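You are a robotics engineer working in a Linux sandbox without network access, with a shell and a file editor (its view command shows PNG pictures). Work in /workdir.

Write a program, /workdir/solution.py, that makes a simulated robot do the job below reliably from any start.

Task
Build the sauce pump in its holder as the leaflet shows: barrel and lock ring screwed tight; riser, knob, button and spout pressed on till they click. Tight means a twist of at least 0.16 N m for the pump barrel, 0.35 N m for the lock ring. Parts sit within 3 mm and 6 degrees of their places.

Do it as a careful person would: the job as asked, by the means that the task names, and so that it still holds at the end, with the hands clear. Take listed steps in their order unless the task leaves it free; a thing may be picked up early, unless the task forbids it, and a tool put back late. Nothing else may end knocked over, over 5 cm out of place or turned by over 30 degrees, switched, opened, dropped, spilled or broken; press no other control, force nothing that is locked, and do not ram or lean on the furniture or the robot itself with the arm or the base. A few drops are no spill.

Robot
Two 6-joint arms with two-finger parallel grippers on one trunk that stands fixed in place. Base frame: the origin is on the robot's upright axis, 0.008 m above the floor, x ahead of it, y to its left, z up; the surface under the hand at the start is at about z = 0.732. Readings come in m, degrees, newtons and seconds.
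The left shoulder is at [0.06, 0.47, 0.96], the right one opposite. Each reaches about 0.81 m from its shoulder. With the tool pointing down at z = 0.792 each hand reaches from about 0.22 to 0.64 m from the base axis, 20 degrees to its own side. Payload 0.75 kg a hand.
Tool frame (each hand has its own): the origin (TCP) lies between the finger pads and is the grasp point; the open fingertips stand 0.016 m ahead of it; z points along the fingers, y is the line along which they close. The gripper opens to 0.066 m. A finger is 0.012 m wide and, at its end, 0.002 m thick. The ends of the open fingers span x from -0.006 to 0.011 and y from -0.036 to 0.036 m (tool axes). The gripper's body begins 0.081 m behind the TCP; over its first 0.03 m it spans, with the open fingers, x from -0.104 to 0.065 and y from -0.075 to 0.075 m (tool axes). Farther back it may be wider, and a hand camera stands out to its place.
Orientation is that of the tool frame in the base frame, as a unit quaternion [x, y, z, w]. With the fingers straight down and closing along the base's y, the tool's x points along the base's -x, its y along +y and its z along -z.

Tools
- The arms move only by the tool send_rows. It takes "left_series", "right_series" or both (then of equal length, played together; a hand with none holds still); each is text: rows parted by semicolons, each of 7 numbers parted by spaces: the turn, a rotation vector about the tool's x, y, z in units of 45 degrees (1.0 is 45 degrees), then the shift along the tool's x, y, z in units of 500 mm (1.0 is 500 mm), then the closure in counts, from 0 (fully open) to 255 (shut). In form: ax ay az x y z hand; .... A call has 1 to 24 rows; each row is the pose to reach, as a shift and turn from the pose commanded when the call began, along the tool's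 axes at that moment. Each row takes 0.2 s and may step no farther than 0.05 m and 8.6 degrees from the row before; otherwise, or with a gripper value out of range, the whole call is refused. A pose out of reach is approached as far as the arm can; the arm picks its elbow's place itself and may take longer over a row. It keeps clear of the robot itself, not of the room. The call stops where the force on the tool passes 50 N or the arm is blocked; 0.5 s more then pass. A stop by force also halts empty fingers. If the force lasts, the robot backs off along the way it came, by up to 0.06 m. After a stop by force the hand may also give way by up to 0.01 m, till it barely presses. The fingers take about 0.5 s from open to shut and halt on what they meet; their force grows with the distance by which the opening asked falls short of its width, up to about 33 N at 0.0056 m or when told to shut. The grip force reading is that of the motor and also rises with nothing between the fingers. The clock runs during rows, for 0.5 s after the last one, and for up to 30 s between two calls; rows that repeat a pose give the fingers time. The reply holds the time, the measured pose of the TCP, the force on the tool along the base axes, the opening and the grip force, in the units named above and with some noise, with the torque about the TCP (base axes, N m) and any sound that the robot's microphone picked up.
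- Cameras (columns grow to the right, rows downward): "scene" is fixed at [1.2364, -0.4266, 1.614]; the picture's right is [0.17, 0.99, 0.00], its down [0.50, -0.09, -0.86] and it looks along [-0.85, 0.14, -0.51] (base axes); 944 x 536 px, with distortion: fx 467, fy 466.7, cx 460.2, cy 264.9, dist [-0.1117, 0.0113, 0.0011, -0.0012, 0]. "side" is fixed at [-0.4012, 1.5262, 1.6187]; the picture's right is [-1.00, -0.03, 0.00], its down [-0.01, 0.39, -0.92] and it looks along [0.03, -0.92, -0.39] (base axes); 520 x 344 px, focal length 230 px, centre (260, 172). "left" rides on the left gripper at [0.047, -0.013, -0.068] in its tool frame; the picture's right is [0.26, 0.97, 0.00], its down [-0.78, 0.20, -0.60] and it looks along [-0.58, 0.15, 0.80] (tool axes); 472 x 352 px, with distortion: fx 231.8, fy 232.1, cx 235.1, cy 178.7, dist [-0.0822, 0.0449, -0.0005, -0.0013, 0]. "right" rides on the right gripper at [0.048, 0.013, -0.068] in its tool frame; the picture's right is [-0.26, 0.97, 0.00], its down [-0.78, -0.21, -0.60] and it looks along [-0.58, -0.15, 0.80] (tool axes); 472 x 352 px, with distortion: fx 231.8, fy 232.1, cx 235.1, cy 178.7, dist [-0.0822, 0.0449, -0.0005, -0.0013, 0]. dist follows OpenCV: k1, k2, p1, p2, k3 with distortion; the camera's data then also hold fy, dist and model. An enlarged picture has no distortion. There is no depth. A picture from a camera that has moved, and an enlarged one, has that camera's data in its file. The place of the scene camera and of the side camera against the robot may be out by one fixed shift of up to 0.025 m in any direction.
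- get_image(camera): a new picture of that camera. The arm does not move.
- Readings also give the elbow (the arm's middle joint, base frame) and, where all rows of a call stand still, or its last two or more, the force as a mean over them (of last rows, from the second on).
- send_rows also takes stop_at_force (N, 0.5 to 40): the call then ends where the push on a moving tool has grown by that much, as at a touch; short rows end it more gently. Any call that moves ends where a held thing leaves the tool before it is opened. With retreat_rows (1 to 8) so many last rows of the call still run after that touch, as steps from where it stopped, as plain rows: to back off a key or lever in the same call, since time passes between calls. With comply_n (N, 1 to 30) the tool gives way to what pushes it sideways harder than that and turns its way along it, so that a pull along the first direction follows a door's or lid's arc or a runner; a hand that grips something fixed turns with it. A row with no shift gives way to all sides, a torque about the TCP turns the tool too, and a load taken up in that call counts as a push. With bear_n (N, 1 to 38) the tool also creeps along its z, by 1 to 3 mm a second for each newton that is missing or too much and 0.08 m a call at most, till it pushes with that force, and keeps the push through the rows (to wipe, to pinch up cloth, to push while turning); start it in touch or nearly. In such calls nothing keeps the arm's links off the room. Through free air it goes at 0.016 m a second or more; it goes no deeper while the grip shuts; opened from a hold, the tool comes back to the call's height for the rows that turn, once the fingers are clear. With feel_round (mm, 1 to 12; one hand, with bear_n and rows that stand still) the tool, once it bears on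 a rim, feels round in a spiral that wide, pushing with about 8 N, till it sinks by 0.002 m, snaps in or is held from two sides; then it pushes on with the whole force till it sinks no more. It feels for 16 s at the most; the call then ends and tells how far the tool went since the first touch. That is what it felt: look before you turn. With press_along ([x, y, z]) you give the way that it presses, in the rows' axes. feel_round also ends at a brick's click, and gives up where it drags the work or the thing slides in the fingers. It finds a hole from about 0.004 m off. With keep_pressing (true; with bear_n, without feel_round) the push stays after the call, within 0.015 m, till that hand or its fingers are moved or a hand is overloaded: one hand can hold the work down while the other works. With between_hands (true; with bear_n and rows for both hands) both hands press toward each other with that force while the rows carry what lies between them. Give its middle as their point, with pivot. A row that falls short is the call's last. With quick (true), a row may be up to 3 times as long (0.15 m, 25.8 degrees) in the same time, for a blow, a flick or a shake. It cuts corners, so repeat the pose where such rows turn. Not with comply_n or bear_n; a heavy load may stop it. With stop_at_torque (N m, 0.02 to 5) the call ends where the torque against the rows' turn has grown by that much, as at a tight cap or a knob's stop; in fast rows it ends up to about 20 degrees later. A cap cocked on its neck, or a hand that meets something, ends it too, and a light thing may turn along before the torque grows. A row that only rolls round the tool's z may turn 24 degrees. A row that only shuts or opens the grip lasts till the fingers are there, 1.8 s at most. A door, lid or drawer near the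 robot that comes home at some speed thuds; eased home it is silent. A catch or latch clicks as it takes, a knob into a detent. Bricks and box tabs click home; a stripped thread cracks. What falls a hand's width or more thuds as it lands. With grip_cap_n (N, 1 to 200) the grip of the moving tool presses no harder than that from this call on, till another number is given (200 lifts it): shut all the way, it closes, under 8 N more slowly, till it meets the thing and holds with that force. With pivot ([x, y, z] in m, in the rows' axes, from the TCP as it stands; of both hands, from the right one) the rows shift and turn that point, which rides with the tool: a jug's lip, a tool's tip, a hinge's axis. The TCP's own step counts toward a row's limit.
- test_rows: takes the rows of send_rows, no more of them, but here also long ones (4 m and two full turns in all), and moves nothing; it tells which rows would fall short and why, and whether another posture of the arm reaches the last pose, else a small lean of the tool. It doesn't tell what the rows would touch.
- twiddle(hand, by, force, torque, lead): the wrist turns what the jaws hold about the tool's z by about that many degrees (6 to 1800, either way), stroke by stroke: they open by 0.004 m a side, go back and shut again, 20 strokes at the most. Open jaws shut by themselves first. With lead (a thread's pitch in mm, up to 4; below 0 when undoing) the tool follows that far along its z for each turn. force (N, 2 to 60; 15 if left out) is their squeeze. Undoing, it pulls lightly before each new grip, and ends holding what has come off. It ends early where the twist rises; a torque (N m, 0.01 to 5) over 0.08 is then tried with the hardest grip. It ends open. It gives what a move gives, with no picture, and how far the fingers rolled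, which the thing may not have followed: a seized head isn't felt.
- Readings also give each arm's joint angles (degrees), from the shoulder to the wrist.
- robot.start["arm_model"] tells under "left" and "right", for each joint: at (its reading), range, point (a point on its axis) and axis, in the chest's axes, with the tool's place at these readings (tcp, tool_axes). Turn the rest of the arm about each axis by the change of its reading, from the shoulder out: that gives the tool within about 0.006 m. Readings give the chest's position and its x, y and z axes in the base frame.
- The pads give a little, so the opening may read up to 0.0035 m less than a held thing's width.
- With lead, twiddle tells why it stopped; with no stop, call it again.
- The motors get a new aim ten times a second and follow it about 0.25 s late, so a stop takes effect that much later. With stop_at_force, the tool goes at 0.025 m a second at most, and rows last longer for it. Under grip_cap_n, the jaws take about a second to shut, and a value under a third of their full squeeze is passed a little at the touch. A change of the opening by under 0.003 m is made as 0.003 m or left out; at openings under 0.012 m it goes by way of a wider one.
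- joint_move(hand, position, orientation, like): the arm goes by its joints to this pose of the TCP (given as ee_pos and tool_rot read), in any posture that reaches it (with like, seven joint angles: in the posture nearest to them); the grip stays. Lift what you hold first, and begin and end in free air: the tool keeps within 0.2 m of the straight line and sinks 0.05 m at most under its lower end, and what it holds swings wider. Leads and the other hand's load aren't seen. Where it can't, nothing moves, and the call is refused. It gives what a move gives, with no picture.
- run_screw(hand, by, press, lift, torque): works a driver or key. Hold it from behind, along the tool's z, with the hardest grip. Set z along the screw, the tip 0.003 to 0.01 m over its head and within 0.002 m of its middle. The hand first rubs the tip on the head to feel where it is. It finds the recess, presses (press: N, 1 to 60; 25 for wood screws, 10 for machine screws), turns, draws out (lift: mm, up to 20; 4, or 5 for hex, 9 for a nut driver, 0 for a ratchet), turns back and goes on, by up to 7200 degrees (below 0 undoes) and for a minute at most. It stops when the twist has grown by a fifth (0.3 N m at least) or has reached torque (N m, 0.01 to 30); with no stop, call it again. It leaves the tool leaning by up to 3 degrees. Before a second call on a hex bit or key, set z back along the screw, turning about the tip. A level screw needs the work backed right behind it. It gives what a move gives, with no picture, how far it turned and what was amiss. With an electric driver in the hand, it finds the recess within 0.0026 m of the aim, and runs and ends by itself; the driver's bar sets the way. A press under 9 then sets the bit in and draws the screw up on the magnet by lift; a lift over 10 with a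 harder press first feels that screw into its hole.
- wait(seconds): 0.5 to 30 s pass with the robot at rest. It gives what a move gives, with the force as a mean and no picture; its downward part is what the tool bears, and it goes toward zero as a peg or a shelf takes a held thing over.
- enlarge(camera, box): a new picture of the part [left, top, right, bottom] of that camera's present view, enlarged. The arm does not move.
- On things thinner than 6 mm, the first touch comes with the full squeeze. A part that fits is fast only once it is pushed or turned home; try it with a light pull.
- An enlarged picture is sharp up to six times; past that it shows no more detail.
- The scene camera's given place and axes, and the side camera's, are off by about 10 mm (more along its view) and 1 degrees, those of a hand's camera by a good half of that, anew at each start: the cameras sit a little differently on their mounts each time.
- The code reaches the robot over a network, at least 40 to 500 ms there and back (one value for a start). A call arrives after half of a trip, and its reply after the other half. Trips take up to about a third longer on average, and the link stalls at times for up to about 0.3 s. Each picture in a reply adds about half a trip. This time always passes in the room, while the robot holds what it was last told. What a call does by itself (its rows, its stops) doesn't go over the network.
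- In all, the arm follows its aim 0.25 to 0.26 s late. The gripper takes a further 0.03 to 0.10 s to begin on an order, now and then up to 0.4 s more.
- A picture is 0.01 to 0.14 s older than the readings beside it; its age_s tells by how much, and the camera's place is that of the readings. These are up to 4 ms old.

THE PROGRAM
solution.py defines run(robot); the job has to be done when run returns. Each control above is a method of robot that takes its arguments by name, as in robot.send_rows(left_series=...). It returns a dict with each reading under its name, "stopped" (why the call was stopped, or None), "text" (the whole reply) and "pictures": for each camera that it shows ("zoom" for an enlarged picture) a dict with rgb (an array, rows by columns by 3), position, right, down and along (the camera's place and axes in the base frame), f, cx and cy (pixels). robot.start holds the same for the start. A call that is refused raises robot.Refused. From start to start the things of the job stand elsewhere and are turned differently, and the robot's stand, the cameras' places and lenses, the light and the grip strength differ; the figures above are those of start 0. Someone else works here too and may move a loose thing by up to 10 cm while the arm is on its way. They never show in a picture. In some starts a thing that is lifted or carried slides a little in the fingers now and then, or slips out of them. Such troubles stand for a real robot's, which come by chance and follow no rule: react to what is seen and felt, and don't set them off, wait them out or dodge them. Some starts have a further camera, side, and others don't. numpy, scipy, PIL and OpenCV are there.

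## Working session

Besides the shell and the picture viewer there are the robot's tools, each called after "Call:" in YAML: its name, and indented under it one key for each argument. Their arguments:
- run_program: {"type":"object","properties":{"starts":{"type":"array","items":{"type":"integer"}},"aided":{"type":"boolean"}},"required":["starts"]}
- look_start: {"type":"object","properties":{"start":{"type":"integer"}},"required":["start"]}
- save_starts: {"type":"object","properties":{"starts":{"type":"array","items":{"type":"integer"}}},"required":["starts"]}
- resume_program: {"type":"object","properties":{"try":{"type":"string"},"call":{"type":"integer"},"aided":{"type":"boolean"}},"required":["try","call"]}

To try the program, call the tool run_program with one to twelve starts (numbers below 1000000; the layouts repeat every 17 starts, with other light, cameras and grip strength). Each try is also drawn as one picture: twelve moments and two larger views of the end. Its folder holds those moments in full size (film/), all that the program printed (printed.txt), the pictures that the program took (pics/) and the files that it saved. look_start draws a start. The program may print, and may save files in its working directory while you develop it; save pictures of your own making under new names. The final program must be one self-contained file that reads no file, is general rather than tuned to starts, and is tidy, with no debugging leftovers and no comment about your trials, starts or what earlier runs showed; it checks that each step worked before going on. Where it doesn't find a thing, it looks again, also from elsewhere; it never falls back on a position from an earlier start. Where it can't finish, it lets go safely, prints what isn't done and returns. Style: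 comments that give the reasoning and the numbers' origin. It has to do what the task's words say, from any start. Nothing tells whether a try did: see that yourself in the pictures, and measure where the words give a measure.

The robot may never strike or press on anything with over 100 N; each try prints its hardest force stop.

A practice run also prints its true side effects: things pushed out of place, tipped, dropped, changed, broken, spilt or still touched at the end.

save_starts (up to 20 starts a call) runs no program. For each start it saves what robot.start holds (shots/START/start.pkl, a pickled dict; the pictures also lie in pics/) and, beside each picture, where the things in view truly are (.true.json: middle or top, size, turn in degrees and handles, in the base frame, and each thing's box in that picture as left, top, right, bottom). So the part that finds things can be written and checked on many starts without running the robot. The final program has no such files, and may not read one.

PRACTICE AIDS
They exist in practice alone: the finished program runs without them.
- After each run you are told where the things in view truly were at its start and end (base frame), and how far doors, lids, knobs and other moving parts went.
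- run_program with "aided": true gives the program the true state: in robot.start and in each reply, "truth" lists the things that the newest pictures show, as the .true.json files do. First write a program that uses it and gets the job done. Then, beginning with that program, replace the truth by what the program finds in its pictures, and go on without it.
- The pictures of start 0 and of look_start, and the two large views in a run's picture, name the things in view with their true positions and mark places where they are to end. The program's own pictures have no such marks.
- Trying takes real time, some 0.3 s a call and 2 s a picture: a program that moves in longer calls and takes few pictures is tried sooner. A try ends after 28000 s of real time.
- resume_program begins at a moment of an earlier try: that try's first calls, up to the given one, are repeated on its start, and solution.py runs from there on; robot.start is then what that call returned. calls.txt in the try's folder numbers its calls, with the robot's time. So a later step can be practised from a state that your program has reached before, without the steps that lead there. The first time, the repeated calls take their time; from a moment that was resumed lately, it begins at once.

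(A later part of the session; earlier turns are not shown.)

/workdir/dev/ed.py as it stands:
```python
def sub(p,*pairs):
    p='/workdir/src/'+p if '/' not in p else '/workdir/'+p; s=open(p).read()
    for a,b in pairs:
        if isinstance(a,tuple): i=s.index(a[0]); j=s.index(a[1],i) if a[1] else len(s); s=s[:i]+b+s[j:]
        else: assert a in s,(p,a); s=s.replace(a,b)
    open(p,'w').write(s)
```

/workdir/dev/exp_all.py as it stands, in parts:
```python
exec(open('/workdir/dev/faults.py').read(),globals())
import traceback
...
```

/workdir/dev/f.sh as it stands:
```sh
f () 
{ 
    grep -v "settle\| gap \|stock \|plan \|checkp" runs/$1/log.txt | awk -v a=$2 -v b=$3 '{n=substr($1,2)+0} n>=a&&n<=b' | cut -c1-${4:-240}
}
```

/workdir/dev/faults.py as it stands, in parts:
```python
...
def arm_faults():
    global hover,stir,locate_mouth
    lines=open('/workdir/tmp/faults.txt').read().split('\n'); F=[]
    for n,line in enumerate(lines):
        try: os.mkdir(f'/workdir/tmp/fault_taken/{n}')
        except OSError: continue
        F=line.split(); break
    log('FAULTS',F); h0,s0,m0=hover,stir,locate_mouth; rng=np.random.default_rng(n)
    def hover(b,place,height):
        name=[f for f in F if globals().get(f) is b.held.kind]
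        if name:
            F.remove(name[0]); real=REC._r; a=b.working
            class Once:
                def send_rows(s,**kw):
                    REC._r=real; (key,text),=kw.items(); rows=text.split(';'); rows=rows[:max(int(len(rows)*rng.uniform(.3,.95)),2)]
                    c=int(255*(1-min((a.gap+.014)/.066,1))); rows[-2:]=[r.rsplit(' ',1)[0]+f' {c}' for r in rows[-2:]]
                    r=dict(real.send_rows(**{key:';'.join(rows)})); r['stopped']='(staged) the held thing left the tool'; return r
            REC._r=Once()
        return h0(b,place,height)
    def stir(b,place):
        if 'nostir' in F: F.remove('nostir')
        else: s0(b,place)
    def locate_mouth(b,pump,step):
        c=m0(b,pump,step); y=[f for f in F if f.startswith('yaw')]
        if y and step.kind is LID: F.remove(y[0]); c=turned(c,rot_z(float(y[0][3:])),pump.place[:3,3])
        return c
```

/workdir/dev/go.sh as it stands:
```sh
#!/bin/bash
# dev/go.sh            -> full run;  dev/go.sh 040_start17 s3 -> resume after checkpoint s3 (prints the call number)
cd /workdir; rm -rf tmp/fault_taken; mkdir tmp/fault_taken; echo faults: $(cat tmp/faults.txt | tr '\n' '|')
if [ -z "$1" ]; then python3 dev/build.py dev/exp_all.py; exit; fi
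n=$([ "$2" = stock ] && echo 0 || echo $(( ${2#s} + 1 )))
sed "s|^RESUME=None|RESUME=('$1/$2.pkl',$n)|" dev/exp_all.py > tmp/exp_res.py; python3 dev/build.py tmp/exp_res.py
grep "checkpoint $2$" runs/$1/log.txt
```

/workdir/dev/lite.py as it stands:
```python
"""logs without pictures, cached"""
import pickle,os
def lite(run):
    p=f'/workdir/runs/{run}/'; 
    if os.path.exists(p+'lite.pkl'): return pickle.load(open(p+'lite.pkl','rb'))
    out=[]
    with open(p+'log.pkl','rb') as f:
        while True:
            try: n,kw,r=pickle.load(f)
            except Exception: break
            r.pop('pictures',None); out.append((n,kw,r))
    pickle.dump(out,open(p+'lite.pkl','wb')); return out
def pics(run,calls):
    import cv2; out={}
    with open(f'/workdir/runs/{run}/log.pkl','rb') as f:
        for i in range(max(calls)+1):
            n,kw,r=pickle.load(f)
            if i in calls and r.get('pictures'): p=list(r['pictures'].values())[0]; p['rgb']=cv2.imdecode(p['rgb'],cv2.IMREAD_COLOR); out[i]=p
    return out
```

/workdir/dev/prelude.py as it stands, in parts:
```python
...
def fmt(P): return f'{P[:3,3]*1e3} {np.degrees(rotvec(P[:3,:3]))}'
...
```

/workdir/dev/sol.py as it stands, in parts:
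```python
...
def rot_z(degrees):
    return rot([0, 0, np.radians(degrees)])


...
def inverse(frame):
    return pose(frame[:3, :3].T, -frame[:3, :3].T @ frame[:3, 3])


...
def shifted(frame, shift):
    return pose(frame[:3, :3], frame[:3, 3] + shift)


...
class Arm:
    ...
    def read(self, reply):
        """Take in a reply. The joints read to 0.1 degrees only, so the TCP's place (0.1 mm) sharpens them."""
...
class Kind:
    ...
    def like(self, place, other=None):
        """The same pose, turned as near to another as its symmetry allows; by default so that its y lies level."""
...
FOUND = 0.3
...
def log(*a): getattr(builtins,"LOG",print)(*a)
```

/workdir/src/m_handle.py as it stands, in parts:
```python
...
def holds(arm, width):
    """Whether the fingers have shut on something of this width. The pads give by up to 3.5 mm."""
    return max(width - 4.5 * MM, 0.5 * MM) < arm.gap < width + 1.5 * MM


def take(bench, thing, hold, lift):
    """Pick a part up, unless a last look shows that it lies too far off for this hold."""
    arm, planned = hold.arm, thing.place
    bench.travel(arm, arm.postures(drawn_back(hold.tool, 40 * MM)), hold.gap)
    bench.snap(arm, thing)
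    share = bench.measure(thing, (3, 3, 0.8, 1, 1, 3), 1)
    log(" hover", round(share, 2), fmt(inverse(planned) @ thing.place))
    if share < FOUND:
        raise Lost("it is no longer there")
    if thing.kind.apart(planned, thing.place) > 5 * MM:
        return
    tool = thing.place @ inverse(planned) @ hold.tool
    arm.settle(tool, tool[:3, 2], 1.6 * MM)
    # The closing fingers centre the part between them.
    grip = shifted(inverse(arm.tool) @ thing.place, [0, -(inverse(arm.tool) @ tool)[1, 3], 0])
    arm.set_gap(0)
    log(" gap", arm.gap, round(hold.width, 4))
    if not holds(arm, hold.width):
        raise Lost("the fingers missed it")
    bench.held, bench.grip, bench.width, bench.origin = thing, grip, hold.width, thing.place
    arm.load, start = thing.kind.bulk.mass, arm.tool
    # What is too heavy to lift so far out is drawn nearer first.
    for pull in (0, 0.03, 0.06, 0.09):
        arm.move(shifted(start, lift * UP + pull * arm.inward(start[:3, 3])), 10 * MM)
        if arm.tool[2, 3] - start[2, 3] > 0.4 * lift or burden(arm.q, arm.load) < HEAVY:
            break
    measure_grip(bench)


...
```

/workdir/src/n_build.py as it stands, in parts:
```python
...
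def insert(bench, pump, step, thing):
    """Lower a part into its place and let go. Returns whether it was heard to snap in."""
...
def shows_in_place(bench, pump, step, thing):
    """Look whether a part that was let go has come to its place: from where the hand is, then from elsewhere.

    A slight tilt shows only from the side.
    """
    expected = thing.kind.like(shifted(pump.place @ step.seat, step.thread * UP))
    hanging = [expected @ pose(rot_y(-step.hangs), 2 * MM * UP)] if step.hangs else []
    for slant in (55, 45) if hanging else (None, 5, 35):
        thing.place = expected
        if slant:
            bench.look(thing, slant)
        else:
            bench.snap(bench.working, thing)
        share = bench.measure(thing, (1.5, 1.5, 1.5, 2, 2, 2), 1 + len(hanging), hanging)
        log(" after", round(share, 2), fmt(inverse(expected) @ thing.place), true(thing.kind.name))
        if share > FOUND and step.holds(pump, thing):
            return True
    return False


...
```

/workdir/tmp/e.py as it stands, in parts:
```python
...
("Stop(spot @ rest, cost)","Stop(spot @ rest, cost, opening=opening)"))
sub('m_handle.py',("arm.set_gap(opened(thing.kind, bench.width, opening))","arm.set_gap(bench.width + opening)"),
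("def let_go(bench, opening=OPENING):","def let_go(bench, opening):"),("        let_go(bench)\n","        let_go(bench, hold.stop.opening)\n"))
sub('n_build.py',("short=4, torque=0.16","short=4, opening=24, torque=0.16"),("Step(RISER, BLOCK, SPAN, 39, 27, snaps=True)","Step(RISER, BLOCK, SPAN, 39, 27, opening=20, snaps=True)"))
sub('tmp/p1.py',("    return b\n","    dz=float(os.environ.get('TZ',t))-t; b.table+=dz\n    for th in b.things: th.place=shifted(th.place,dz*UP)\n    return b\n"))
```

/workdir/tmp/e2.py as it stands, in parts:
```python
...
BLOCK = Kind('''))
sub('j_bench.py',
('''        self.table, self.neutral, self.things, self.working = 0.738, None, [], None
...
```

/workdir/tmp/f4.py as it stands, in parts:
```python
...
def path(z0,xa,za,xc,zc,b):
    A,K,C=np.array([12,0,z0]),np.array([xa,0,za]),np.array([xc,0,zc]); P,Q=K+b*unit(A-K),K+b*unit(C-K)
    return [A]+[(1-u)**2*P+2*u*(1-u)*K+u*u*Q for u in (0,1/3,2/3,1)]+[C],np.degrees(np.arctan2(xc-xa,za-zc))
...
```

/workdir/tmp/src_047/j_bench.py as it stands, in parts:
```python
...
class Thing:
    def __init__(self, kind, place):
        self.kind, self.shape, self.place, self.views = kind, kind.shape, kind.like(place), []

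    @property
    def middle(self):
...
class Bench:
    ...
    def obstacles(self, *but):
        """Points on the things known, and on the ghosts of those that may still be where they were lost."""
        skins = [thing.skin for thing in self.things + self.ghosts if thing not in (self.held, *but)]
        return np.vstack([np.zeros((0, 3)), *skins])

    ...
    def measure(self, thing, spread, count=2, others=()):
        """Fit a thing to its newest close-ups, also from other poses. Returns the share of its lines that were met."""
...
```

```bash
cd /workdir; grep -v "settle\|plan \| gap " runs/049_start61/log.txt | cut -c1-330
```

```text
[764]  after 0.37 [-1.25  2.3  -0.42] [1.65 0.32 0.  ] [([0.46, -0.148, 0.897], -41.0, 0, [0.893, 0.902])]
[764] shows True
[764] TROUBLE staged [([0.46, -0.148, 0.897], -41.0, 0, [0.893, 0.902])] 
[770] examined portion ring [ 0.46 -0.15  0.9 ] 0.74 1.7 0.64
[770] found [ 0.46 -0.15  0.9 ] [([0.46, -0.148, 0.897], -41.0, 0, [0.893, 0.902])]
[772]  hover 0.77 [-0.22  0.12 -0.66] [ 0.04 -0.02  0.  ]
[776]  in hand 0.74 [-0.49  0.22 -0.08] [ 0.44  0.06 -0.  ] 0.0228
[778]  path (0.4 0.7 14.9 F5) (0.1 0.5 14.9 F5)
[781]  path (0.0 -0.2 13.4 F4) (0.2 -0.4 9.3 F9) (-1.6 -1.5 -0.3 F3)
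[783]  path (0.8 0.5 -0.7 F13) (0.5 0.5 -0.7 F8)
[783]  path 
[783]  release [([0.459, -0.148, 0.881], -41.0, 1, [0.877, 0.886])]
[787]  after 0.81 [-2.3   1.32 -0.16] [ 0.05  0.27 -0.  ] [([0.459, -0.148, 0.881], -41.0, 0, [0.877, 0.886])]
[787] hold right lean 1 [ 0.55 -0.64  0.75] pick [ -19.   50.   71.    1.   60. -150.]
[791]  hover 0.79 [-0.19  0.12 -0.73] [-0.05 -0.43  0.  ]
[795]  in hand 0.78 [ 0.07  0.06 -0.21] [-0.04  0.07 -0.  ] 0.0224
[795] hold right lean 0 [ 0.46 -0.16  0.9 ] goal [ 38.  34.  71.   0.  76. 113.]
[798]  in hand 0.73 [-0.04  0.    0.03] [ 0.03  0.01 -0.  ] 0.0224
[800]  mouth 0.54 [0.79 0.39 0.04]
[813]  path (0.1 0.8 27.7 F2) (-0.7 -0.1 21.2 F1) (0.2 0.4 18.1 F-0) (-0.2 0.3 12.8 F0) (-0.3 0.6 8.9 F4) (0.4 1.3 6.2 F4) (0.4 -0.3 1.6 F3) (-0.0 0.4 -0.9 F8) (0.5 0.6 -0.8 F9) (0.4 0.5 -0.9 F5)
[813]  path 
[813]  release [([0.46, -0.148, 0.881], -41.0, 0, [0.877, 0.886]), ([0.46, -0.149, 0.89], 2.0, 0, [0.886, 0.895])]
[817]  after 0.74 [-0.4   0.47 -0.55] [0.42 1.13 0.  ] [([0.46, -0.149, 0.881], -41.0, 0, [0.877, 0.886]), ([0.46, -0.149, 0.89], 2.0, 0, [0.886, 0.895])]
```

```bash
cd /workdir && cat > tmp/s1.py <<'E'
import re,glob,sys,collections,numpy as np
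D=collections.defaultdict(lambda:collections.defaultdict(list))
for p in sorted(glob.glob(f'runs/{sys.argv[1]}*')):
    t=open(p+'/log.txt').read()
    for s in t.split('] STEP ')[1:]:
        k=s.split('\n')[0].split(' ',1)[1]
        s=s.split('ASIDE')[-1]
        for key in ('after','hover','in hand','mouth'):
            v=re.findall(rf'\]  {key} (\S+)',s)
            if v: D[k][key].append(float(v[-1]))
for k,d in D.items(): print(k.ljust(14),' | '.join(f'{key} {np.percentile(v,[0,10,50]).round(2)}' for key,v in d.items()))
E
python3 tmp/s1.py '04[56]'
```

```text
valve block    after [0.56 0.58 0.62] | hover [0.57 0.61 0.64] | in hand [0.51 0.55 0.6 ] | mouth [0.4  0.51 0.56]
valve ball     after [0.7  0.73 0.83] | hover [0.48 0.57 0.68] | in hand [0.64 0.71 0.76] | mouth [0.44 0.49 0.53]
pump barrel    after [0.41 0.43 0.49] | hover [0.36 0.41 0.46] | in hand [0.38 0.42 0.48] | mouth [0.48 0.49 0.54]
riser pipe     after [0.45 0.5  0.54] | hover [0.41 0.46 0.51] | in hand [0.43 0.44 0.5 ] | mouth [0.44 0.57 0.62]
return spring  after [0.48 0.53 0.59] | hover [0.24 0.45 0.5 ] | in hand [0.33 0.34 0.41] | mouth [0.45 0.5  0.56]
piston         after [0.38 0.42 0.53] | hover [0.51 0.53 0.58] | in hand [0.41 0.45 0.57] | mouth [0.44 0.49 0.56]
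rod guide      after [0.54 0.56 0.64] | hover [0.6  0.66 0.68] | in hand [0.6  0.62 0.64] | mouth [0.5  0.52 0.54]
pump lid       after [0.44 0.46 0.51] | hover [0.55 0.56 0.62] | in hand [0.51 0.52 0.56] | mouth [0.47 0.54 0.59]
lock ring      after [0.46 0.47 0.52] | hover [0.47 0.49 0.53] | in hand [0.47 0.48 0.52] | mouth [0.45 0.49 0.58]
portion ring   after [0.34 0.7  0.77] | hover [0.67 0.71 0.77] | in hand [0.4  0.67 0.72] | mouth [0.11 0.46 0.5 ]
pump knob      after [0.16 0.56 0.65] | hover [0.62 0.62 0.68] | in hand [0.58 0.61 0.64] | mouth [0.1  0.7  0.72]
colour button  after [0.6  0.7  0.79] | hover [0.65 0.74 0.78] | in hand [0.59 0.68 0.72] | mouth [0.52 0.54 0.6 ]
spout          after [0.34 0.37 0.55] | hover [0.39 0.45 0.6 ] | in hand [0.33 0.48 0.64] | mouth [0.46 0.5  0.59]
```

```bash
cd /workdir && export OMP_NUM_THREADS=1 && cat > tmp/ed1.py <<'E'
import sys; sys.path.insert(0,'/workdir/dev')
from ed import sub
sub('j_bench.py',("kind, kind.shape, kind.like(place), []\n","kind, kind.shape, kind.like(place), []\n        self.clarity = 0  # the share of its lines that showed when it was picked up\n"))
sub('m_handle.py',('''    share = bench.measure(thing, (3, 3, 0.8, 1, 1, 3), 1)
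    log(" hover", round(share, 2), fmt(inverse(planned) @ thing.place))
    if share < FOUND:''','''    thing.clarity = bench.measure(thing, (3, 3, 0.8, 1, 1, 3), 1)
    log(" hover", round(thing.clarity, 2), fmt(inverse(planned) @ thing.place))
    if thing.clarity < FOUND:'''))
sub('n_build.py',("if share > FOUND and step.holds(pump, thing):","if share > max(FOUND, 0.6 * thing.clarity) and step.holds(pump, thing):"))
sub('dev/faults.py',("global hover,stir,locate_mouth","global hover,stir,locate_mouth,next_hold"),
("    def stir(b,place):",'''    n0=next_hold
    def next_hold(b,thing,goal,aside):
        name=[f for f in F if f.startswith('move') and globals().get(f[4:]) is thing.kind]
        if name and not b.held and abs(thing.place[2,2])>.98:
            F.remove(name[0]); tree=cKDTree(b.obstacles(thing)[:,:2]); ds=[rot_z(h)@[.075,0,0] for h in range(0,360,20)]
            ds=[d for d in ds if .27<(thing.middle+d)[0]<.55]
            thing.place=shifted(thing.place,max(ds,key=lambda d:tree.query((thing.middle+d)[:2])[0])); log('STAGED move',thing.middle)
        return n0(b,thing,goal,aside)
    def stir(b,place):'''))
E
python3 tmp/ed1.py && printf 'moveBARREL\nmoveRISER\nmovePISTON\nmoveRISER moveSPRING\nmoveBARREL moveLID\n' > tmp/faults.txt && dev/go.sh; df -h /workdir | tail -1; du -sh runs
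```

```text
faults: moveBARREL|moveRISER|movePISTON|moveRISER moveSPRING|moveBARREL moveLID|
/dev/vda        252G   14G   68G  17% /
12G	runs
```

Call:
run_program:
  starts: [66,67,71,74,75,76,78,79,90,94]
  aided: true

```text
start 66: the program ran to its end; ended at 2013 s after 879 calls; force stops 0; side effects: none; picture: runs/050_start66/film.png
truly, at the start (base frame, m): valve block middle [0.444, 0.127, 0.758], turned -175.0 degrees; valve ball middle [0.651, -0.158, 0.749], turned -8.0 degrees; valve ball middle [0.611, -0.076, 0.749], turned -56.0 degrees; return spring middle [0.645, 0.198, 0.764], turned 157.0 degrees; piston middle [0.487, 0.265, 0.794], turned 12.0 degrees; rod guide middle [0.548, 0.155, 0.753], turned -95.0 degrees; pump lid middle [0.399, -0.253, 0.748], turned -82.0 degrees; portion ring middle [0.474, -0.402, 0.746], turned 26.0 degrees; pump barrel middle [0.333, -0.046, 0.766], turned -61.0 degrees; riser pipe middle [0.357, -0.454, 0.756], turned 18.0 degrees; lock ring middle [0.621, 0.067, 0.752], turned -95.0 degrees; pump knob middle [0.57, -0.163, 0.753], turned -141.0 degrees; colour button middle [0.389, -0.372, 0.749], turned 69.0 degrees; spout middle [0.645, -0.305, 0.754], turned -106.0 degrees; drying board middle [0.594, -0.325, 0.752], turned -78.0 degrees
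truly, at the end (base frame, m): valve block middle [0.494, -0.047, 0.763], turned -94.0 degrees; return spring middle [0.496, -0.018, 0.791], turned -162.0 degrees; piston middle [0.496, -0.019, 0.866], turned -158.0 degrees; rod guide middle [0.496, -0.018, 0.871], turned -41.0 degrees; pump lid middle [0.494, -0.04, 0.86], turned -93.0 degrees; pump barrel middle [0.496, -0.019, 0.819], turned -92.0 degrees; riser pipe middle [0.492, -0.085, 0.823], turned -63.0 degrees; lock ring middle [0.496, -0.019, 0.867], turned -118.0 degrees; pump knob middle [0.496, -0.018, 0.92], turned 178.0 degrees; colour button middle [0.496, -0.018, 0.934], turned 170.0 degrees; spout middle [0.491, -0.106, 0.877], turned -92.0 degrees; ham rose middle [0.378, -0.687, 0.753], turned -109.0 degrees; ham rose middle [0.443, -0.687, 0.753], turned 106.0 degrees; ham dish middle [0.443, -0.69, 0.748], turned -92.0 degrees
valve block: it is no longer there

start 67: the program ran to its end; ended at 1873 s after 906 calls; force stops 0; side effects: none; picture: runs/050_start67/film.png
truly, at the start (base frame, m): valve block middle [0.369, 0.217, 0.757], turned -174.0 degrees; valve ball middle [0.452, -0.423, 0.748], turned -112.0 degrees; valve ball middle [0.479, -0.073, 0.748], turned 67.0 degrees; return spring middle [0.401, 0.304, 0.762], turned -105.0 degrees; piston middle [0.598, -0.061, 0.793], turned -12.0 degrees; rod guide middle [0.582, 0.133, 0.752], turned -50.0 degrees; pump lid middle [0.349, -0.178, 0.747], turned 148.0 degrees; portion ring middle [0.318, -0.372, 0.744], turned 98.0 degrees; portion ring middle [0.442, -0.344, 0.744], turned 167.0 degrees; pump barrel middle [0.325, 0.06, 0.765], turned 21.0 degrees; riser pipe middle [0.589, -0.398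, 0.754], turned 24.0 degrees; lock ring middle [0.323, 0.322, 0.751], turned 17.0 degrees; pump knob middle [0.466, -0.493, 0.751], turned -155.0 degrees; colour button middle [0.666, -0.127, 0.747], turned 91.0 degrees; spout middle [0.721, -0.257, 0.749], turned -132.0 degrees; drying board middle [0.558, -0.216, 0.751], turned -90.0 degrees
truly, at the end (base frame, m): valve block middle [0.483, 0.049, 0.762], turned -91.0 degrees; valve ball middle [0.483, 0.077, 0.765], turned -81.0 degrees; return spring middle [0.484, 0.076, 0.789], turned 99.0 degrees; piston middle [0.483, 0.077, 0.865], turned -17.0 degrees; pump lid middle [0.483, 0.054, 0.859], turned -90.0 degrees; portion ring middle [0.483, 0.077, 0.886], turned 108.0 degrees; pump barrel middle [0.484, 0.077, 0.817], turned 71.0 degrees; riser pipe middle [0.483, 0.011, 0.821], turned -172.0 degrees; lock ring middle [0.484, 0.077, 0.866], turned -122.0 degrees; pump knob middle [0.483, 0.077, 0.918], turned -161.0 degrees; colour button middle [0.483, 0.077, 0.932], turned 87.0 degrees; spout middle [0.482, -0.01, 0.876], turned -91.0 degrees; ham rose middle [0.393, -0.595, 0.752], turned -107.0 degrees; ham rose middle [0.458, -0.594, 0.752], turned 108.0 degrees; ham dish middle [0.458, -0.596, 0.747], turned -90.0 degrees; artichoke quarter middle [0.393, -0.724, 0.75], turned -99.0 degrees

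start 71: the program ran to its end; ended at 2220 s after 900 calls; force stops 0; side effects: none; picture: runs/050_start71/film.png
truly, at the start (base frame, m): valve block middle [0.417, 0.457, 0.757], turned -66.0 degrees; valve ball middle [0.335, -0.138, 0.748], turned -179.0 degrees; valve ball middle [0.479, -0.008, 0.748], turned 97.0 degrees; return spring middle [0.533, 0.414, 0.762], turned -74.0 degrees; piston middle [0.345, 0.382, 0.793], turned -61.0 degrees; rod guide middle [0.419, 0.627, 0.752], turned -86.0 degrees; pump lid middle [0.337, 0.089, 0.747], turned 173.0 degrees; portion ring middle [0.472, 0.043, 0.744], turned -35.0 degrees; portion ring middle [0.384, -0.042, 0.744], turned -107.0 degrees; pump barrel middle [0.398, 0.299, 0.765], turned -176.0 degrees; riser pipe middle [0.508, 0.302, 0.757], turned 148.0 degrees; lock ring middle [0.282, 0.263, 0.751], turned -123.0 degrees; pump knob middle [0.531, -0.29, 0.751], turned 23.0 degrees; colour button middle [0.432, -0.033, 0.747], turned 128.0 degrees; spout middle [0.646, 0.167, 0.75], turned -103.0 degrees; drying board middle [0.573, -0.064, 0.751], turned -83.0 degrees
truly, at the end (base frame, m): valve block middle [0.468, 0.189, 0.762], turned -85.0 degrees; pump lid middle [0.468, 0.195, 0.859], turned -86.0 degrees; portion ring middle [0.466, 0.217, 0.895], turned 8.0 degrees; portion ring middle [0.466, 0.217, 0.886], turned -83.0 degrees; pump barrel middle [0.465, 0.217, 0.817], turned 51.0 degrees; riser pipe middle [0.471, 0.152, 0.821], turned -119.0 degrees; lock ring middle [0.465, 0.217, 0.866], turned 140.0 degrees; pump knob middle [0.465, 0.217, 0.918], turned -56.0 degrees; colour button middle [0.465, 0.217, 0.932], turned -129.0 degrees; spout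 middle [0.474, 0.131, 0.876], turned -82.0 degrees; ham rose middle [0.454, -0.46, 0.752], turned -100.0 degrees; artichoke quarter middle [0.469, -0.588, 0.75], turned -92.0 degrees; ham rose middle [0.519, -0.45, 0.752], turned 115.0 degrees; ham dish middle [0.519, -0.453, 0.747], turned -83.0 degrees; artichoke quarter middle [0.534, -0.581, 0.75], turned 85.0 degrees; artichoke dish middle [0.534, -0.582, 0.747], turned -83.0 degrees
riser pipe: it is no longer there
return spring: it is no longer there
spout: it is no longer there

start 74: the program ran to its end; ended at 1867 s after 847 calls; force stops 0; side effects: none; picture: runs/050_start74/film.png
truly, at the start (base frame, m): valve block middle [0.326, 0.12, 0.756], turned 147.0 degrees; valve ball middle [0.558, -0.453, 0.747], turned -161.0 degrees; valve ball middle [0.689, -0.178, 0.747], turned -163.0 degrees; return spring middle [0.52, 0.294, 0.762], turned 164.0 degrees; piston middle [0.385, 0.232, 0.792], turned 126.0 degrees; rod guide middle [0.651, 0.087, 0.751], turned 29.0 degrees; pump lid middle [0.443, -0.222, 0.746], turned 96.0 degrees; portion ring middle [0.385, -0.396, 0.744], turned -5.0 degrees; portion ring middle [0.334, -0.266, 0.744], turned -50.0 degrees; pump barrel middle [0.295, 0.345, 0.764], turned 70.0 degrees; riser pipe middle [0.346, -0.073, 0.754], turned -60.0 degrees; lock ring middle [0.46, 0.15, 0.75], turned -100.0 degrees; pump knob middle [0.771, -0.41, 0.751], turned 149.0 degrees; colour button middle [0.32, -0.319, 0.747], turned 124.0 degrees; spout middle [0.605, -0.116, 0.749], turned 116.0 degrees; drying board middle [0.589, -0.3, 0.75], turned -84.0 degrees
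truly, at the end (base frame, m): valve block middle [0.487, -0.044, 0.761], turned -86.0 degrees; return spring middle [0.484, -0.016, 0.789], turned 36.0 degrees; piston middle [0.485, -0.016, 0.864], turned -141.0 degrees; rod guide middle [0.485, -0.016, 0.869], turned -37.0 degrees; pump lid middle [0.486, -0.039, 0.858], turned -86.0 degrees; portion ring middle [0.485, -0.016, 0.895], turned 72.0 degrees; pump barrel middle [0.485, -0.017, 0.817], turned 175.0 degrees; riser pipe middle [0.49, -0.082, 0.821], turned -66.0 degrees; lock ring middle [0.485, -0.017, 0.865], turned 174.0 degrees; pump knob middle [0.485, -0.016, 0.918], turned 143.0 degrees; colour button middle [0.485, -0.016, 0.932], turned -139.0 degrees; spout middle [0.492, -0.103, 0.875], turned -85.0 degrees; ham rose middle [0.465, -0.694, 0.751], turned -101.0 degrees
spout: it is no longer there

start 75: the program ran to its end; ended at 2312 s after 940 calls; force stops 0; side effects: none; picture: runs/050_start75/film.png
truly, at the start (base frame, m): valve block middle [0.348, 0.148, 0.751], turned -64.0 degrees; valve ball middle [0.369, -0.04, 0.742], turned -123.0 degrees; valve ball middle [0.441, -0.272, 0.742], turned -52.0 degrees; return spring middle [0.412, 0.45, 0.756], turned 103.0 degrees; piston middle [0.58, 0.239, 0.787], turned -44.0 degrees; rod guide middle [0.333, 0.335, 0.746], turned 128.0 degrees; pump lid middle [0.383, -0.145, 0.741], turned -95.0 degrees; portion ring middle [0.37, -0.255, 0.738], turned -135.0 degrees; portion ring middle [0.391, 0.017, 0.738], turned 172.0 degrees; pump barrel middle [0.448, 0.343, 0.759], turned 76.0 degrees; riser pipe middle [0.334, -0.397, 0.749], turned 0.0 degrees; lock ring middle [0.628, -0.022, 0.745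], turned 142.0 degrees; pump knob middle [0.548, -0.386, 0.745], turned -97.0 degrees; colour button middle [0.678, -0.162, 0.742], turned 121.0 degrees; spout middle [0.278, -0.292, 0.744], turned -13.0 degrees; drying board middle [0.54, -0.23, 0.745], turned -95.0 degrees
truly, at the end (base frame, m): valve block middle [0.491, 0.04, 0.756], turned -97.0 degrees; piston middle [0.493, 0.068, 0.859], turned -43.0 degrees; pump lid middle [0.492, 0.047, 0.853], turned -97.0 degrees; portion ring middle [0.493, 0.068, 0.881], turned 10.0 degrees; portion ring middle [0.493, 0.068, 0.89], turned 154.0 degrees; pump barrel middle [0.494, 0.068, 0.812], turned -157.0 degrees; riser pipe middle [0.486, 0.003, 0.816], turned -6.0 degrees; lock ring middle [0.494, 0.068, 0.86], turned -110.0 degrees; pump knob middle [0.493, 0.068, 0.913], turned -10.0 degrees; colour button middle [0.493, 0.068, 0.927], turned 118.0 degrees; spout middle [0.483, -0.019, 0.87], turned -97.0 degrees; ham rose middle [0.34, -0.592, 0.746], turned -113.0 degrees; ham rose middle [0.405, -0.596, 0.746], turned 102.0 degrees; ham dish middle [0.404, -0.599, 0.741], turned -95.0 degrees; artichoke quarter middle [0.327, -0.72, 0.744], turned -104.0 degrees; ham rose middle [0.469, -0.602, 0.746], turned -86.0 degrees
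riser pipe: it is no longer there
piston: it is no longer there
spout: it is no longer there

start 76: the program ran to its end; ended at 702 s after 281 calls; force stops 0; side effects: none; picture: runs/050_start76/film.png
truly, at the start (base frame, m): valve block middle [0.308, 0.053, 0.75], turned 79.0 degrees; valve ball middle [0.373, -0.372, 0.747], turned -41.0 degrees; valve ball middle [0.519, -0.123, 0.746], turned -116.0 degrees; return spring middle [0.547, 0.17, 0.755], turned -98.0 degrees; piston middle [0.507, 0.092, 0.786], turned 20.0 degrees; rod guide middle [0.409, 0.174, 0.745], turned -103.0 degrees; pump lid middle [0.368, -0.253, 0.74], turned 88.0 degrees; portion ring middle [0.485, -0.394, 0.737], turned -99.0 degrees; portion ring middle [0.373, -0.372, 0.737], turned -76.0 degrees; pump barrel middle [0.412, 0.091, 0.758], turned -168.0 degrees; riser pipe middle [0.712, -0.286, 0.748], turned -154.0 degrees; lock ring middle [0.627, 0.016, 0.744], turned 146.0 degrees; pump knob middle [0.647, -0.101, 0.744], turned 60.0 degrees; colour button middle [0.478, -0.472, 0.74], turned -101.0 degrees; spout middle [0.515, -0.328, 0.743], turned -60.0 degrees; drying board middle [0.594, -0.309, 0.744], turned -88.0 degrees
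truly, at the end (base frame, m): valve block middle [0.512, -0.046, 0.755], turned -88.0 degrees; valve ball middle [0.511, -0.018, 0.758], turned -169.0 degrees; valve ball middle [0.521, -0.129, 0.746], turned -114.0 degrees; return spring middle [0.547, 0.17, 0.755], turned -98.0 degrees; piston middle [0.507, 0.092, 0.786], turned 20.0 degrees; rod guide middle [0.409, 0.174, 0.745], turned -103.0 degrees; pump lid middle [0.368, -0.253, 0.74], turned 88.0 degrees; portion ring middle [0.485, -0.394, 0.737], turned -99.0 degrees; portion ring middle [0.374, -0.373, 0.737], turned -76.0 degrees; pump barrel middle [0.412, 0.091, 0.758], turned -168.0 degrees; riser pipe middle [0.712, -0.286, 0.748], turned -154.0 degrees; lock ring middle [0.627, 0.016, 0.744], turned 146.0 degrees; pump knob middle [0.647, -0.101, 0.744], turned 60.0 degrees; colour button middle [0.478, -0.472, 0.74], turned -101.0 degrees; spout middle [0.515, -0.328, 0.743], turned -60.0 degrees; ham rose middle [0.505, -0.688, 0.745], turned 110.0 degrees
STOP 2 Trouble('the valve ball is nowhere to be seen')

start 78: the program ran to its end; ended at 2354 s after 1035 calls; force stops 0; side effects: none; picture: runs/050_start78/film.png
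truly, at the start (base frame, m): valve block middle [0.307, -0.087, 0.752], turned 78.0 degrees; valve ball middle [0.362, -0.47, 0.743], turned -161.0 degrees; valve ball middle [0.585, -0.464, 0.751], turned 149.0 degrees; return spring middle [0.379, 0.043, 0.757], turned -23.0 degrees; piston middle [0.451, 0.066, 0.788], turned -131.0 degrees; rod guide middle [0.263, 0.087, 0.747], turned -172.0 degrees; pump lid middle [0.381, -0.355, 0.742], turned 79.0 degrees; portion ring middle [0.329, -0.59, 0.739], turned -146.0 degrees; portion ring middle [0.559, -0.638, 0.739], turned -152.0 degrees; pump barrel middle [0.373, 0.227, 0.76], turned -160.0 degrees; riser pipe middle [0.431, -0.082, 0.751], turned -17.0 degrees; lock ring middle [0.579, -0.022, 0.746], turned -62.0 degrees; pump knob middle [0.77, -0.475, 0.746], turned 119.0 degrees; colour button middle [0.358, -0.517, 0.742], turned 115.0 degrees; spout middle [0.572, -0.186, 0.745], turned 126.0 degrees; drying board middle [0.552, -0.472, 0.746], turned -91.0 degrees
truly, at the end (base frame, m): valve block middle [0.46, -0.177, 0.757], turned -90.0 degrees; return spring middle [0.459, -0.149, 0.784], turned 85.0 degrees; piston middle [0.46, -0.149, 0.86], turned 124.0 degrees; rod guide middle [0.46, -0.149, 0.865], turned -138.0 degrees; pump lid middle [0.459, -0.17, 0.854], turned -90.0 degrees; pump barrel middle [0.46, -0.149, 0.812], turned 69.0 degrees; riser pipe middle [0.46, -0.215, 0.816], turned -46.0 degrees; lock ring middle [0.46, -0.149, 0.861], turned -97.0 degrees; pump knob middle [0.46, -0.149, 0.913], turned -160.0 degrees; spout middle [0.46, -0.236, 0.871], turned -88.0 degrees
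pump barrel: it is no longer there
pump lid: it is no longer there
pump lid: it slipped out of the fingers
lock ring: it does not go in
lock ring: it does not go in
spout: it is no longer there

start 79: the program ran to its end; ended at 2530 s after 1137 calls; force stops 0; side effects: none; picture: runs/050_start79/film.png
truly, at the start (base frame, m): valve block middle [0.352, -0.082, 0.749], turned -169.0 degrees; valve ball middle [0.331, -0.46, 0.74], turned 151.0 degrees; return spring middle [0.491, 0.13, 0.755], turned 71.0 degrees; piston middle [0.587, 0.004, 0.785], turned -140.0 degrees; rod guide middle [0.41, 0.164, 0.744], turned 19.0 degrees; pump lid middle [0.395, -0.317, 0.739], turned -139.0 degrees; portion ring middle [0.44, -0.607, 0.737], turned 170.0 degrees; pump barrel middle [0.451, 0.001, 0.758], turned 92.0 degrees; riser pipe middle [0.355, -0.543, 0.747], turned -6.0 degrees; lock ring middle [0.519, 0.24, 0.743], turned 43.0 degrees; pump knob middle [0.639, -0.153, 0.744], turned 115.0 degrees; spout middle [0.514, -0.681, 0.742], turned -173.0 degrees
truly, at the end (base frame, m): valve block middle [0.513, -0.176, 0.754], turned -89.0 degrees; return spring middle [0.512, -0.148, 0.782], turned 116.0 degrees; piston middle [0.319, -0.145, 0.744], turned -130.0 degrees; rod guide middle [0.512, -0.148, 0.863], turned 97.0 degrees; pump lid middle [0.512, -0.17, 0.852], turned -88.0 degrees; portion ring middle [0.515, -0.146, 0.888], turned -105.0 degrees; portion ring middle [0.512, -0.148, 0.879], turned -46.0 degrees; pump barrel middle [0.512, -0.148, 0.81], turned 136.0 degrees; riser pipe middle [0.513, -0.214, 0.814], turned -73.0 degrees; lock ring middle [0.512, -0.148, 0.859], turned -107.0 degrees; pump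 knob middle [0.516, -0.146, 0.904], turned -57.0 degrees; colour button middle [0.519, -0.489, 0.74], turned 161.0 degrees; spout middle [0.514, -0.681, 0.742], turned -173.0 degrees
piston: it does not go in
piston: it is pushed aside
piston: it is pushed aside
pump knob: it does not show at its place
pump knob: it does not show at its place
pump knob: it does not show at its place
pump knob: it does not show at its place
pump knob: it does not show at its place
pump knob: it does not show at its place
pump knob: it does not show at its place
STOP 12 Lost('it does not show at its place')

start 90: the program ran to its end; ended at 1442 s after 482 calls; force stops 0; side effects: none; picture: runs/050_start90/film.png
truly, at the start (base frame, m): valve block middle [0.586, 0.272, 0.759], turned -100.0 degrees; valve ball middle [0.524, 0.05, 0.755], turned 45.0 degrees; valve ball middle [0.558, -0.12, 0.758], turned 167.0 degrees; return spring middle [0.347, 0.145, 0.764], turned 123.0 degrees; piston middle [0.623, 0.168, 0.795], turned 170.0 degrees; rod guide middle [0.3, 0.222, 0.754], turned -91.0 degrees; pump lid middle [0.371, -0.107, 0.749], turned -71.0 degrees; portion ring middle [0.38, -0.284, 0.746], turned 13.0 degrees; portion ring middle [0.479, -0.255, 0.746], turned -152.0 degrees; pump barrel middle [0.307, 0.324, 0.767], turned 146.0 degrees; riser pipe middle [0.602, -0.046, 0.762], turned 34.0 degrees; lock ring middle [0.453, 0.463, 0.753], turned 114.0 degrees; pump knob middle [0.473, -0.408, 0.753], turned -5.0 degrees; colour button middle [0.599, -0.317, 0.749], turned -90.0 degrees; spout middle [0.572, 0.143, 0.757], turned 107.0 degrees
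truly, at the end (base frame, m): valve block middle [0.482, 0.067, 0.764], turned -90.0 degrees; valve ball middle [0.481, 0.03, 0.767], turned 171.0 degrees; return spring middle [0.347, 0.145, 0.764], turned 123.0 degrees; piston middle [0.627, 0.168, 0.795], turned 171.0 degrees; rod guide middle [0.3, 0.222, 0.754], turned -91.0 degrees; pump lid middle [0.371, -0.107, 0.749], turned -71.0 degrees; portion ring middle [0.38, -0.284, 0.746], turned 13.0 degrees; portion ring middle [0.479, -0.255, 0.746], turned -152.0 degrees; pump barrel middle [0.422, 0.071, 0.785], turned 128.0 degrees; riser pipe middle [0.602, -0.046, 0.762], turned 34.0 degrees; lock ring middle [0.453, 0.463, 0.753], turned 114.0 degrees; pump knob middle [0.473, -0.408, 0.753], turned -5.0 degrees; colour button middle [0.599, -0.317, 0.749], turned -90.0 degrees; spout middle [0.453, 0.265, 0.751], turned -59.0 degrees; ham rose middle [0.392, -0.577, 0.754], turned -107.0 degrees; ham rose middle [0.457, -0.575, 0.754], turned 108.0 degrees
pump barrel: it does not show at its place
STOP 3 Trouble('the pump barrel is nowhere to be seen')

start 94: the program ran to its end; ended at 2239 s after 1040 calls; force stops 0; side effects: none; picture: runs/050_start94/film.png
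truly, at the start (base frame, m): valve block middle [0.328, -0.08, 0.748], turned -172.0 degrees; valve ball middle [0.577, -0.362, 0.747], turned 154.0 degrees; valve ball middle [0.574, -0.154, 0.739], turned 12.0 degrees; return spring middle [0.357, 0.1, 0.754], turned -36.0 degrees; piston middle [0.288, 0.053, 0.784], turned -24.0 degrees; rod guide middle [0.297, 0.182, 0.743], turned 175.0 degrees; pump lid middle [0.353, -0.29, 0.738], turned -145.0 degrees; portion ring middle [0.533, -0.207, 0.736], turned -99.0 degrees; portion ring middle [0.3, -0.473, 0.736], turned -168.0 degrees; pump barrel middle [0.475, 0.287, 0.756], turned -96.0 degrees; riser pipe middle [0.463, -0.079, 0.754], turned 168.0 degrees; lock ring middle [0.555, 0.155, 0.742], turned 112.0 degrees; pump knob middle [0.634, -0.393, 0.743], turned -158.0 degrees; colour button middle [0.669, -0.296, 0.739], turned 88.0 degrees; spout middle [0.418, -0.482, 0.741], turned -137.0 degrees; drying board middle [0.543, -0.388, 0.742], turned -87.0 degrees
truly, at the end (base frame, m): valve block middle [0.46, -0.079, 0.753], turned -91.0 degrees; return spring middle [0.461, -0.053, 0.781], turned -104.0 degrees; piston middle [0.461, -0.051, 0.856], turned -147.0 degrees; rod guide middle [0.461, -0.051, 0.862], turned -79.0 degrees; pump lid middle [0.46, -0.074, 0.85], turned -92.0 degrees; portion ring middle [0.461, -0.051, 0.888], turned 114.0 degrees; portion ring middle [0.461, -0.051, 0.879], turned 84.0 degrees; pump barrel middle [0.46, -0.051, 0.809], turned 89.0 degrees; riser pipe middle [0.459, -0.117, 0.813], turned -12.0 degrees; lock ring middle [0.46, -0.051, 0.857], turned 54.0 degrees; pump knob middle [0.461, -0.051, 0.91], turned -65.0 degrees; colour button middle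 [0.461, -0.051, 0.924], turned 117.0 degrees; spout middle [0.46, -0.139, 0.867], turned -88.0 degrees; ham rose middle [0.375, -0.723, 0.743], turned -107.0 degrees; ham rose middle [0.44, -0.721, 0.743], turned 108.0 degrees; ham dish middle [0.44, -0.724, 0.738], turned -90.0 degrees
valve block: it does not go in
piston: it keeps shifting
piston: it does not go in
pump lid: it is no longer there
pump lid: it does not show at its place
```

```bash
cd /workdir; python3 dev/judge.py 050 | cut -c1-220
```

```text
050_start66 snaps 4 []
050_start67 snaps 4 []
050_start71 snaps 4 []
050_start74 snaps 4 []
050_start75 snaps 4 []
050_start76 snaps 0 ['valve ball [8, -45, -12] t0 y0', 'pump barrel [-99, 109, -52] t86 y0', 'riser pipe [199, -202, -66] t87 y0', 'return spring [36, 188, -27] t0 y0']
050_start78 snaps 4 []
050_start79 snaps 1 ['piston [-194, 3, -113] t99 y0', 'portion ring [2, 2, 1] t0 y0', 'pump knob [3, 2, -6] t0 y0', 'colour button [6, -341, -184] t0 y0']
050_start90 snaps 0 ['valve ball [137, 165, -17] t0 y0', 'pump barrel [-60, -24, -34] t119 y0', 'riser pipe [120, -75, -61] t81 y0', 'return spring [-135, 50, -27] t0 y0']
050_start94 snaps 4 []
```

```bash
cd /workdir && cat >> dev/f.sh <<'E'
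s(){ echo == $1; awk "/STEP $2 /{p=1} /STEP $(($2+1)) /{p=0} p" runs/$1/log.txt | grep -v "settle\| gap \|checkp\|plan " | cut -c1-${3:-420} | head -${4:-30}; }
E
. dev/f.sh; s 050_start79 6 600 40; s 050_start90 3 330 24
```

```text
== 050_start79
[345] STEP 6 piston
[345] hold right lean 40 [0.58 0.   0.82] pick [  46.   61.   45.  -20.   37. -149.]
[348]  hover 0.6 [ 0.56 -0.33 -0.54] [-0.15 -0.44 -0.  ]
[353]  in hand 0.42 [0.23 0.14 0.17] [0.51 2.77 0.43] 0.0081
[353] hold right lean 37 [ 0.51 -0.15  0.89] goal [22. 42. 66. 39. 73. 81.]
[357]  in hand 0.42 [ 0.05 -0.31  0.31] [0.68 0.92 0.53] 0.0081
[359]  mouth 0.54 [ 0.06  0.33 -0.19]
[366]  path (0.5 -0.7 56.4 F1) (-0.5 2.6 55.5 F6) (-0.5 2.3 55.5 F4) (-0.4 2.3 55.5 F6)
[384]  path (0.2 1.7 55.7 F8) (0.2 3.7 55.2 F11) (0.9 1.3 56.1 F6) (1.1 0.4 56.1 F5) (0.7 4.2 55.3 F7) (0.9 0.7 56.0 F4) (1.2 1.2 55.7 F4) (1.4 3.0 55.7 F9) (1.1 2.0 55.7 F8) (1.0 3.5 55.4 F10) (0.8 1.8 56.2 F8) (1.6 1.5 55.6 F3) (1.7 0.7 56.3 F6) (0.7 1.7 55.8 F8) (1.5 2.6 55.3 F9) (0.5 2.7 55.8 F10) (0.4 1.3 55.6 F6) (1.4 0.8 56.1 F5)
[384]  path 
[385] TROUBLE it does not go in [([0.517, -0.158, 0.932], -60.0, 18, [0.875, 0.988])] 
[385] hold right lean 36 [ 0.51 -0.15  0.89] goal [ 25.  30.  87.  40.  45. 102.]
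[387]  in hand 0.36 [-0.35  0.75  5.6 ] [-0.99  1.4  -0.68] 0.0081
[387] hold right lean 35 [ 0.51 -0.15  0.9 ] goal [ 28.  26.  92.  33.  36. 122.]
[389]  in hand 0.33 [ 0.73 -1.27  1.34] [0.96 3.67 0.7 ] 0.0081
[389] hold right lean 31 [ 0.51 -0.16  0.9 ] goal [ 29.  27.  90.  26.  39. 128.]
[391]  in hand 0.36 [-1.25 -0.53  2.64] [3.09 3.17 1.98] 0.0081
[391] hold right lean 29 [ 0.51 -0.16  0.9 ] goal [ 31.  26.  89.  17.  40. 135.]
[393]  in hand 0.41 [-0.23 -0.15  0.15] [ 2.05 -0.79  1.01] 0.0081
[393] hold right lean 30 [ 0.51 -0.16  0.9 ] goal [ 32.  25.  91.  16.  36. 136.]
[395]  in hand 0.44 [ 0.73 -1.03  0.36] [0.95 0.55 0.61] 0.0081
[395] hold right lean 30 [ 0.51 -0.16  0.9 ] goal [ 32.  25.  91.  14.  36. 137.]
[397]  in hand 0.41 [-0.12  0.27  0.75] [-1.29  1.41 -0.45] 0.0081
[397] hold right lean 28 [ 0.51 -0.16  0.9 ] goal [ 32.  26.  89.  13.  39. 138.]
[399]  in hand 0.51 [-0.25  0.22  0.24] [-0.1   1.33  0.14] 0.0081
[401]  mouth 0.51 [-0.2  -0.36  0.54]
[416]  path (0.2 0.9 56.3 F2) (1.2 -0.3 52.8 F1) (-0.3 0.9 49.0 F2) (0.1 0.5 45.0 F0) (1.6 -0.0 40.6 F2) (0.5 1.6 38.3 F1) (0.3 1.3 35.2 F2) (-0.9 0.3 29.2 F2) (-0.2 0.9 25.1 F2) (0.5 2.3 23.7 F2) (1.6 2.7 23.5 F4) (0.4 2.4 23.0 F1) (0.3 2.5 22.8 F6)
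[426]  path (0.9 2.1 23.3 F4) (1.0 2.1 23.5 F4) (0.9 3.3 24.1 F5) (0.5 3.2 23.2 F5) (1.8 2.8 24.6 F6) (0.2 3.2 24.7 F5) (0.6 2.7 24.0 F5) (1.6 4.0 25.1 F6) (1.0 2.8 24.7 F6) (-1.5 2.7 19.9 F2)
[429]  path (0.2 3.4 19.5 F5) (-1.2 2.9 19.4 F2) (-1.0 2.8 19.3 F5)
[437]  path (2.4 3.3 22.5 F7) (-0.8 3.5 18.3 F6) (-0.1 5.1 21.0 F6) (0.4 4.6 22.2 F6) (0.0 4.7 20.1 F7) (-1.3 4.8 20.1 F4) (-0.4 4.2 19.8 F5) (0.6 6.7 19.5 F9)
[438] TROUBLE it is pushed aside [([0.506, -0.17, 0.943], -105.0, 30, [0.888, 0.998])] 
[438] hold right lean 27 [ 0.51 -0.16  0.9 ] goal [ 32.  26.  88.  12.  41. 139.]
[440]  in hand 0.4 [-0.1   1.27  0.36] [-0.09 -0.3  -0.09] 0.0081
[442]  mouth 0.58 [-0.1  -0.56 -0.74]
[462]  path (0.4 1.0 57.0 F2) (0.7 -0.4 53.3 F-1) (-0.3 -0.2 50.3 F1) (0.7 -0.3 46.6 F1) (0.0 0.0 42.6 F-0) (0.9 0.2 40.3 F2) (1.2 0.5 37.2 F1) (1.5 -0.4 32.8 F-1) (0.6 -0.1 29.0 F2) (0.8 -0.5 26.3 F2) (-0.1 0.2 23.6 F1) (-0.6 1.2 20.9 F2) (-0.1 2.0 19.2 F2) (1.4 2.3 19.1 F5) (-0.1 2.4 18.8 F3) (-0.3 2.1 18.6 F3) (-0.8 2.3 18.3 F7)
[480]  path (0.4 2.9 18.9 F6) (-0.5 3.5 18.9 F4) (-0.4 5.7 18.9 F5) (-0.7 4.1 19.6 F4) (-0.7 5.1 19.6 F7) (-0.5 4.3 20.8 F7) (-0.9 3.3 20.3 F5) (-0.8 4.8 20.8 F6) (-0.2 4.5 21.2 F6) (-1.3 3.9 19.6 F5) (-1.2 5.8 20.5 F6) (-0.6 3.6 20.3 F6) (0.4 5.6 20.3 F7) (-1.2 4.9 21.0 F6) (-0.3 4.2 20.0 F6) (-0.6 5.4 21.4 F7) (1.3 5.1 24.1 F7) (2.4 7.3 23.9 F8)
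[481] TROUBLE it is pushed aside [([0.506, -0.17, 0.943], -106.0, 32, [0.889, 0.998])] 
[481] hold right lean 27 [ 0.51 -0.16  0.9 ] goal [ 32.  26.  88.  12.  41. 139.]
[483]  in hand 0.46 [ 0.04  0.92 -0.62] [-0.83  2.93  0.  ] 0.0081
[483] hold right lean 24 [ 0.51 -0.16  0.9 ] goal [ 32.  27.  85.  10.  45. 141.]
== 050_start90
[211] STEP 3 pump barrel
[211] ASIDE spout
[211] hold left lean 29 [0.57 0.12 0.77] pick [  42.   59.   54.  -30.   55. -106.]
[216]  hover 0.58 [-0.65 -0.17  0.65] [-0.29  0.35 -0.43]
[220]  in hand 0.57 [-0.84  0.59  0.38] [0.49 0.29 0.18] 0.0261
[220] hold left lean 43 [0.43 0.27 0.77] put [ 47.  37. 108. -59.  53. 120.]
[223]  in hand 0.64 [-0.28  0.03  0.19] [0.31 0.45 0.39] 0.0261
[234]  path (1.1 -0.6 22.2 F3) (0.9 -0.3 18.9 F2) (1.7 -1.7 16.5 F1) (0.2 -0.0 13.9 F2) (-0.3 0.6 10.0 F1) (0.2 -0.1 8.0 F2) (0.6 -1.0 4.7 F4) (0.8 -0.2 2.6 F2) (0.7 -1.7 1.2 F3) (1.1 -1.2 0.6 F3) (1.6 -1.1 0.1 F4)
[237] hold left lean 31 [0.31 0.32 0.77] pick [ 32.  33. 110.  -1.  68.  -2.]
[240]  hover 0.4 [0.84 0.19 0.19] [ 0.4  -0.36  0.  ]
[245]  in hand 0.42 [ 0.23  0.36 -0.11] [-0.08 -0.89  0.12] 0.0423
[245] hold left lean 54 [0.48 0.09 0.83] goal [  25.   58.   57.   55.   79. -113.]
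[247]  in hand 0.45 [ 0.19 -0.17 -0.16] [-0.26 -0.95  0.37] 0.0423
[249]  mouth 0.62 [-0.75  0.85 -0.96]
[259]  path (-1.2 0.4 7.2 F0) (0.3 -1.2 6.4 F2) (-1.8 -2.0 4.0 F2) (-1.2 -2.2 3.8 F2) (-1.2 -2.2 3.8 F4) (-1.3 -2.2 3.6 F6)
[259]  release [([0.479, 0.091, 0.827], 58.0, 8, [0.773, 0.881])]
[263]  after 0.17 [  1.42  -1.94 101.08] [  90.2  -153.08   -0.  ] [([0.422, 0.071, 0.785], 128.0, 119, [0.728, 0.842])]
[265]  after 0.4 [  2.94   0.49 100.74] [152.98 -91.78   0.  ] [([0.422, 0.071, 0.785], 128.0, 119, [0.728, 0.842])]
[267]  after 0.07 [ 2.18 -2.27 -0.63] [-2.58  1.43 -0.  ] [([0.422, 0.071, 0.785], 128.0, 119, [0.728, 0.842])]
[267] TROUBLE it does not show at its place [([0.422, 0.071, 0.785], 128.0, 119, [0.728, 0.842])] 
[273] examined pump barrel [0.48 0.11 0.83] 0.21 -0.8 0.21
[287] examined pump barrel [ 0.38 -0.04  0.79] 0.1 8.2 0.04
[291] examined pump barrel [0.48 0.09 0.78] 0.16 11.1 0.0
[297] examined pump barrel [ 0.49 -0.02  0.77] 0.11 -2.1 0.11
```

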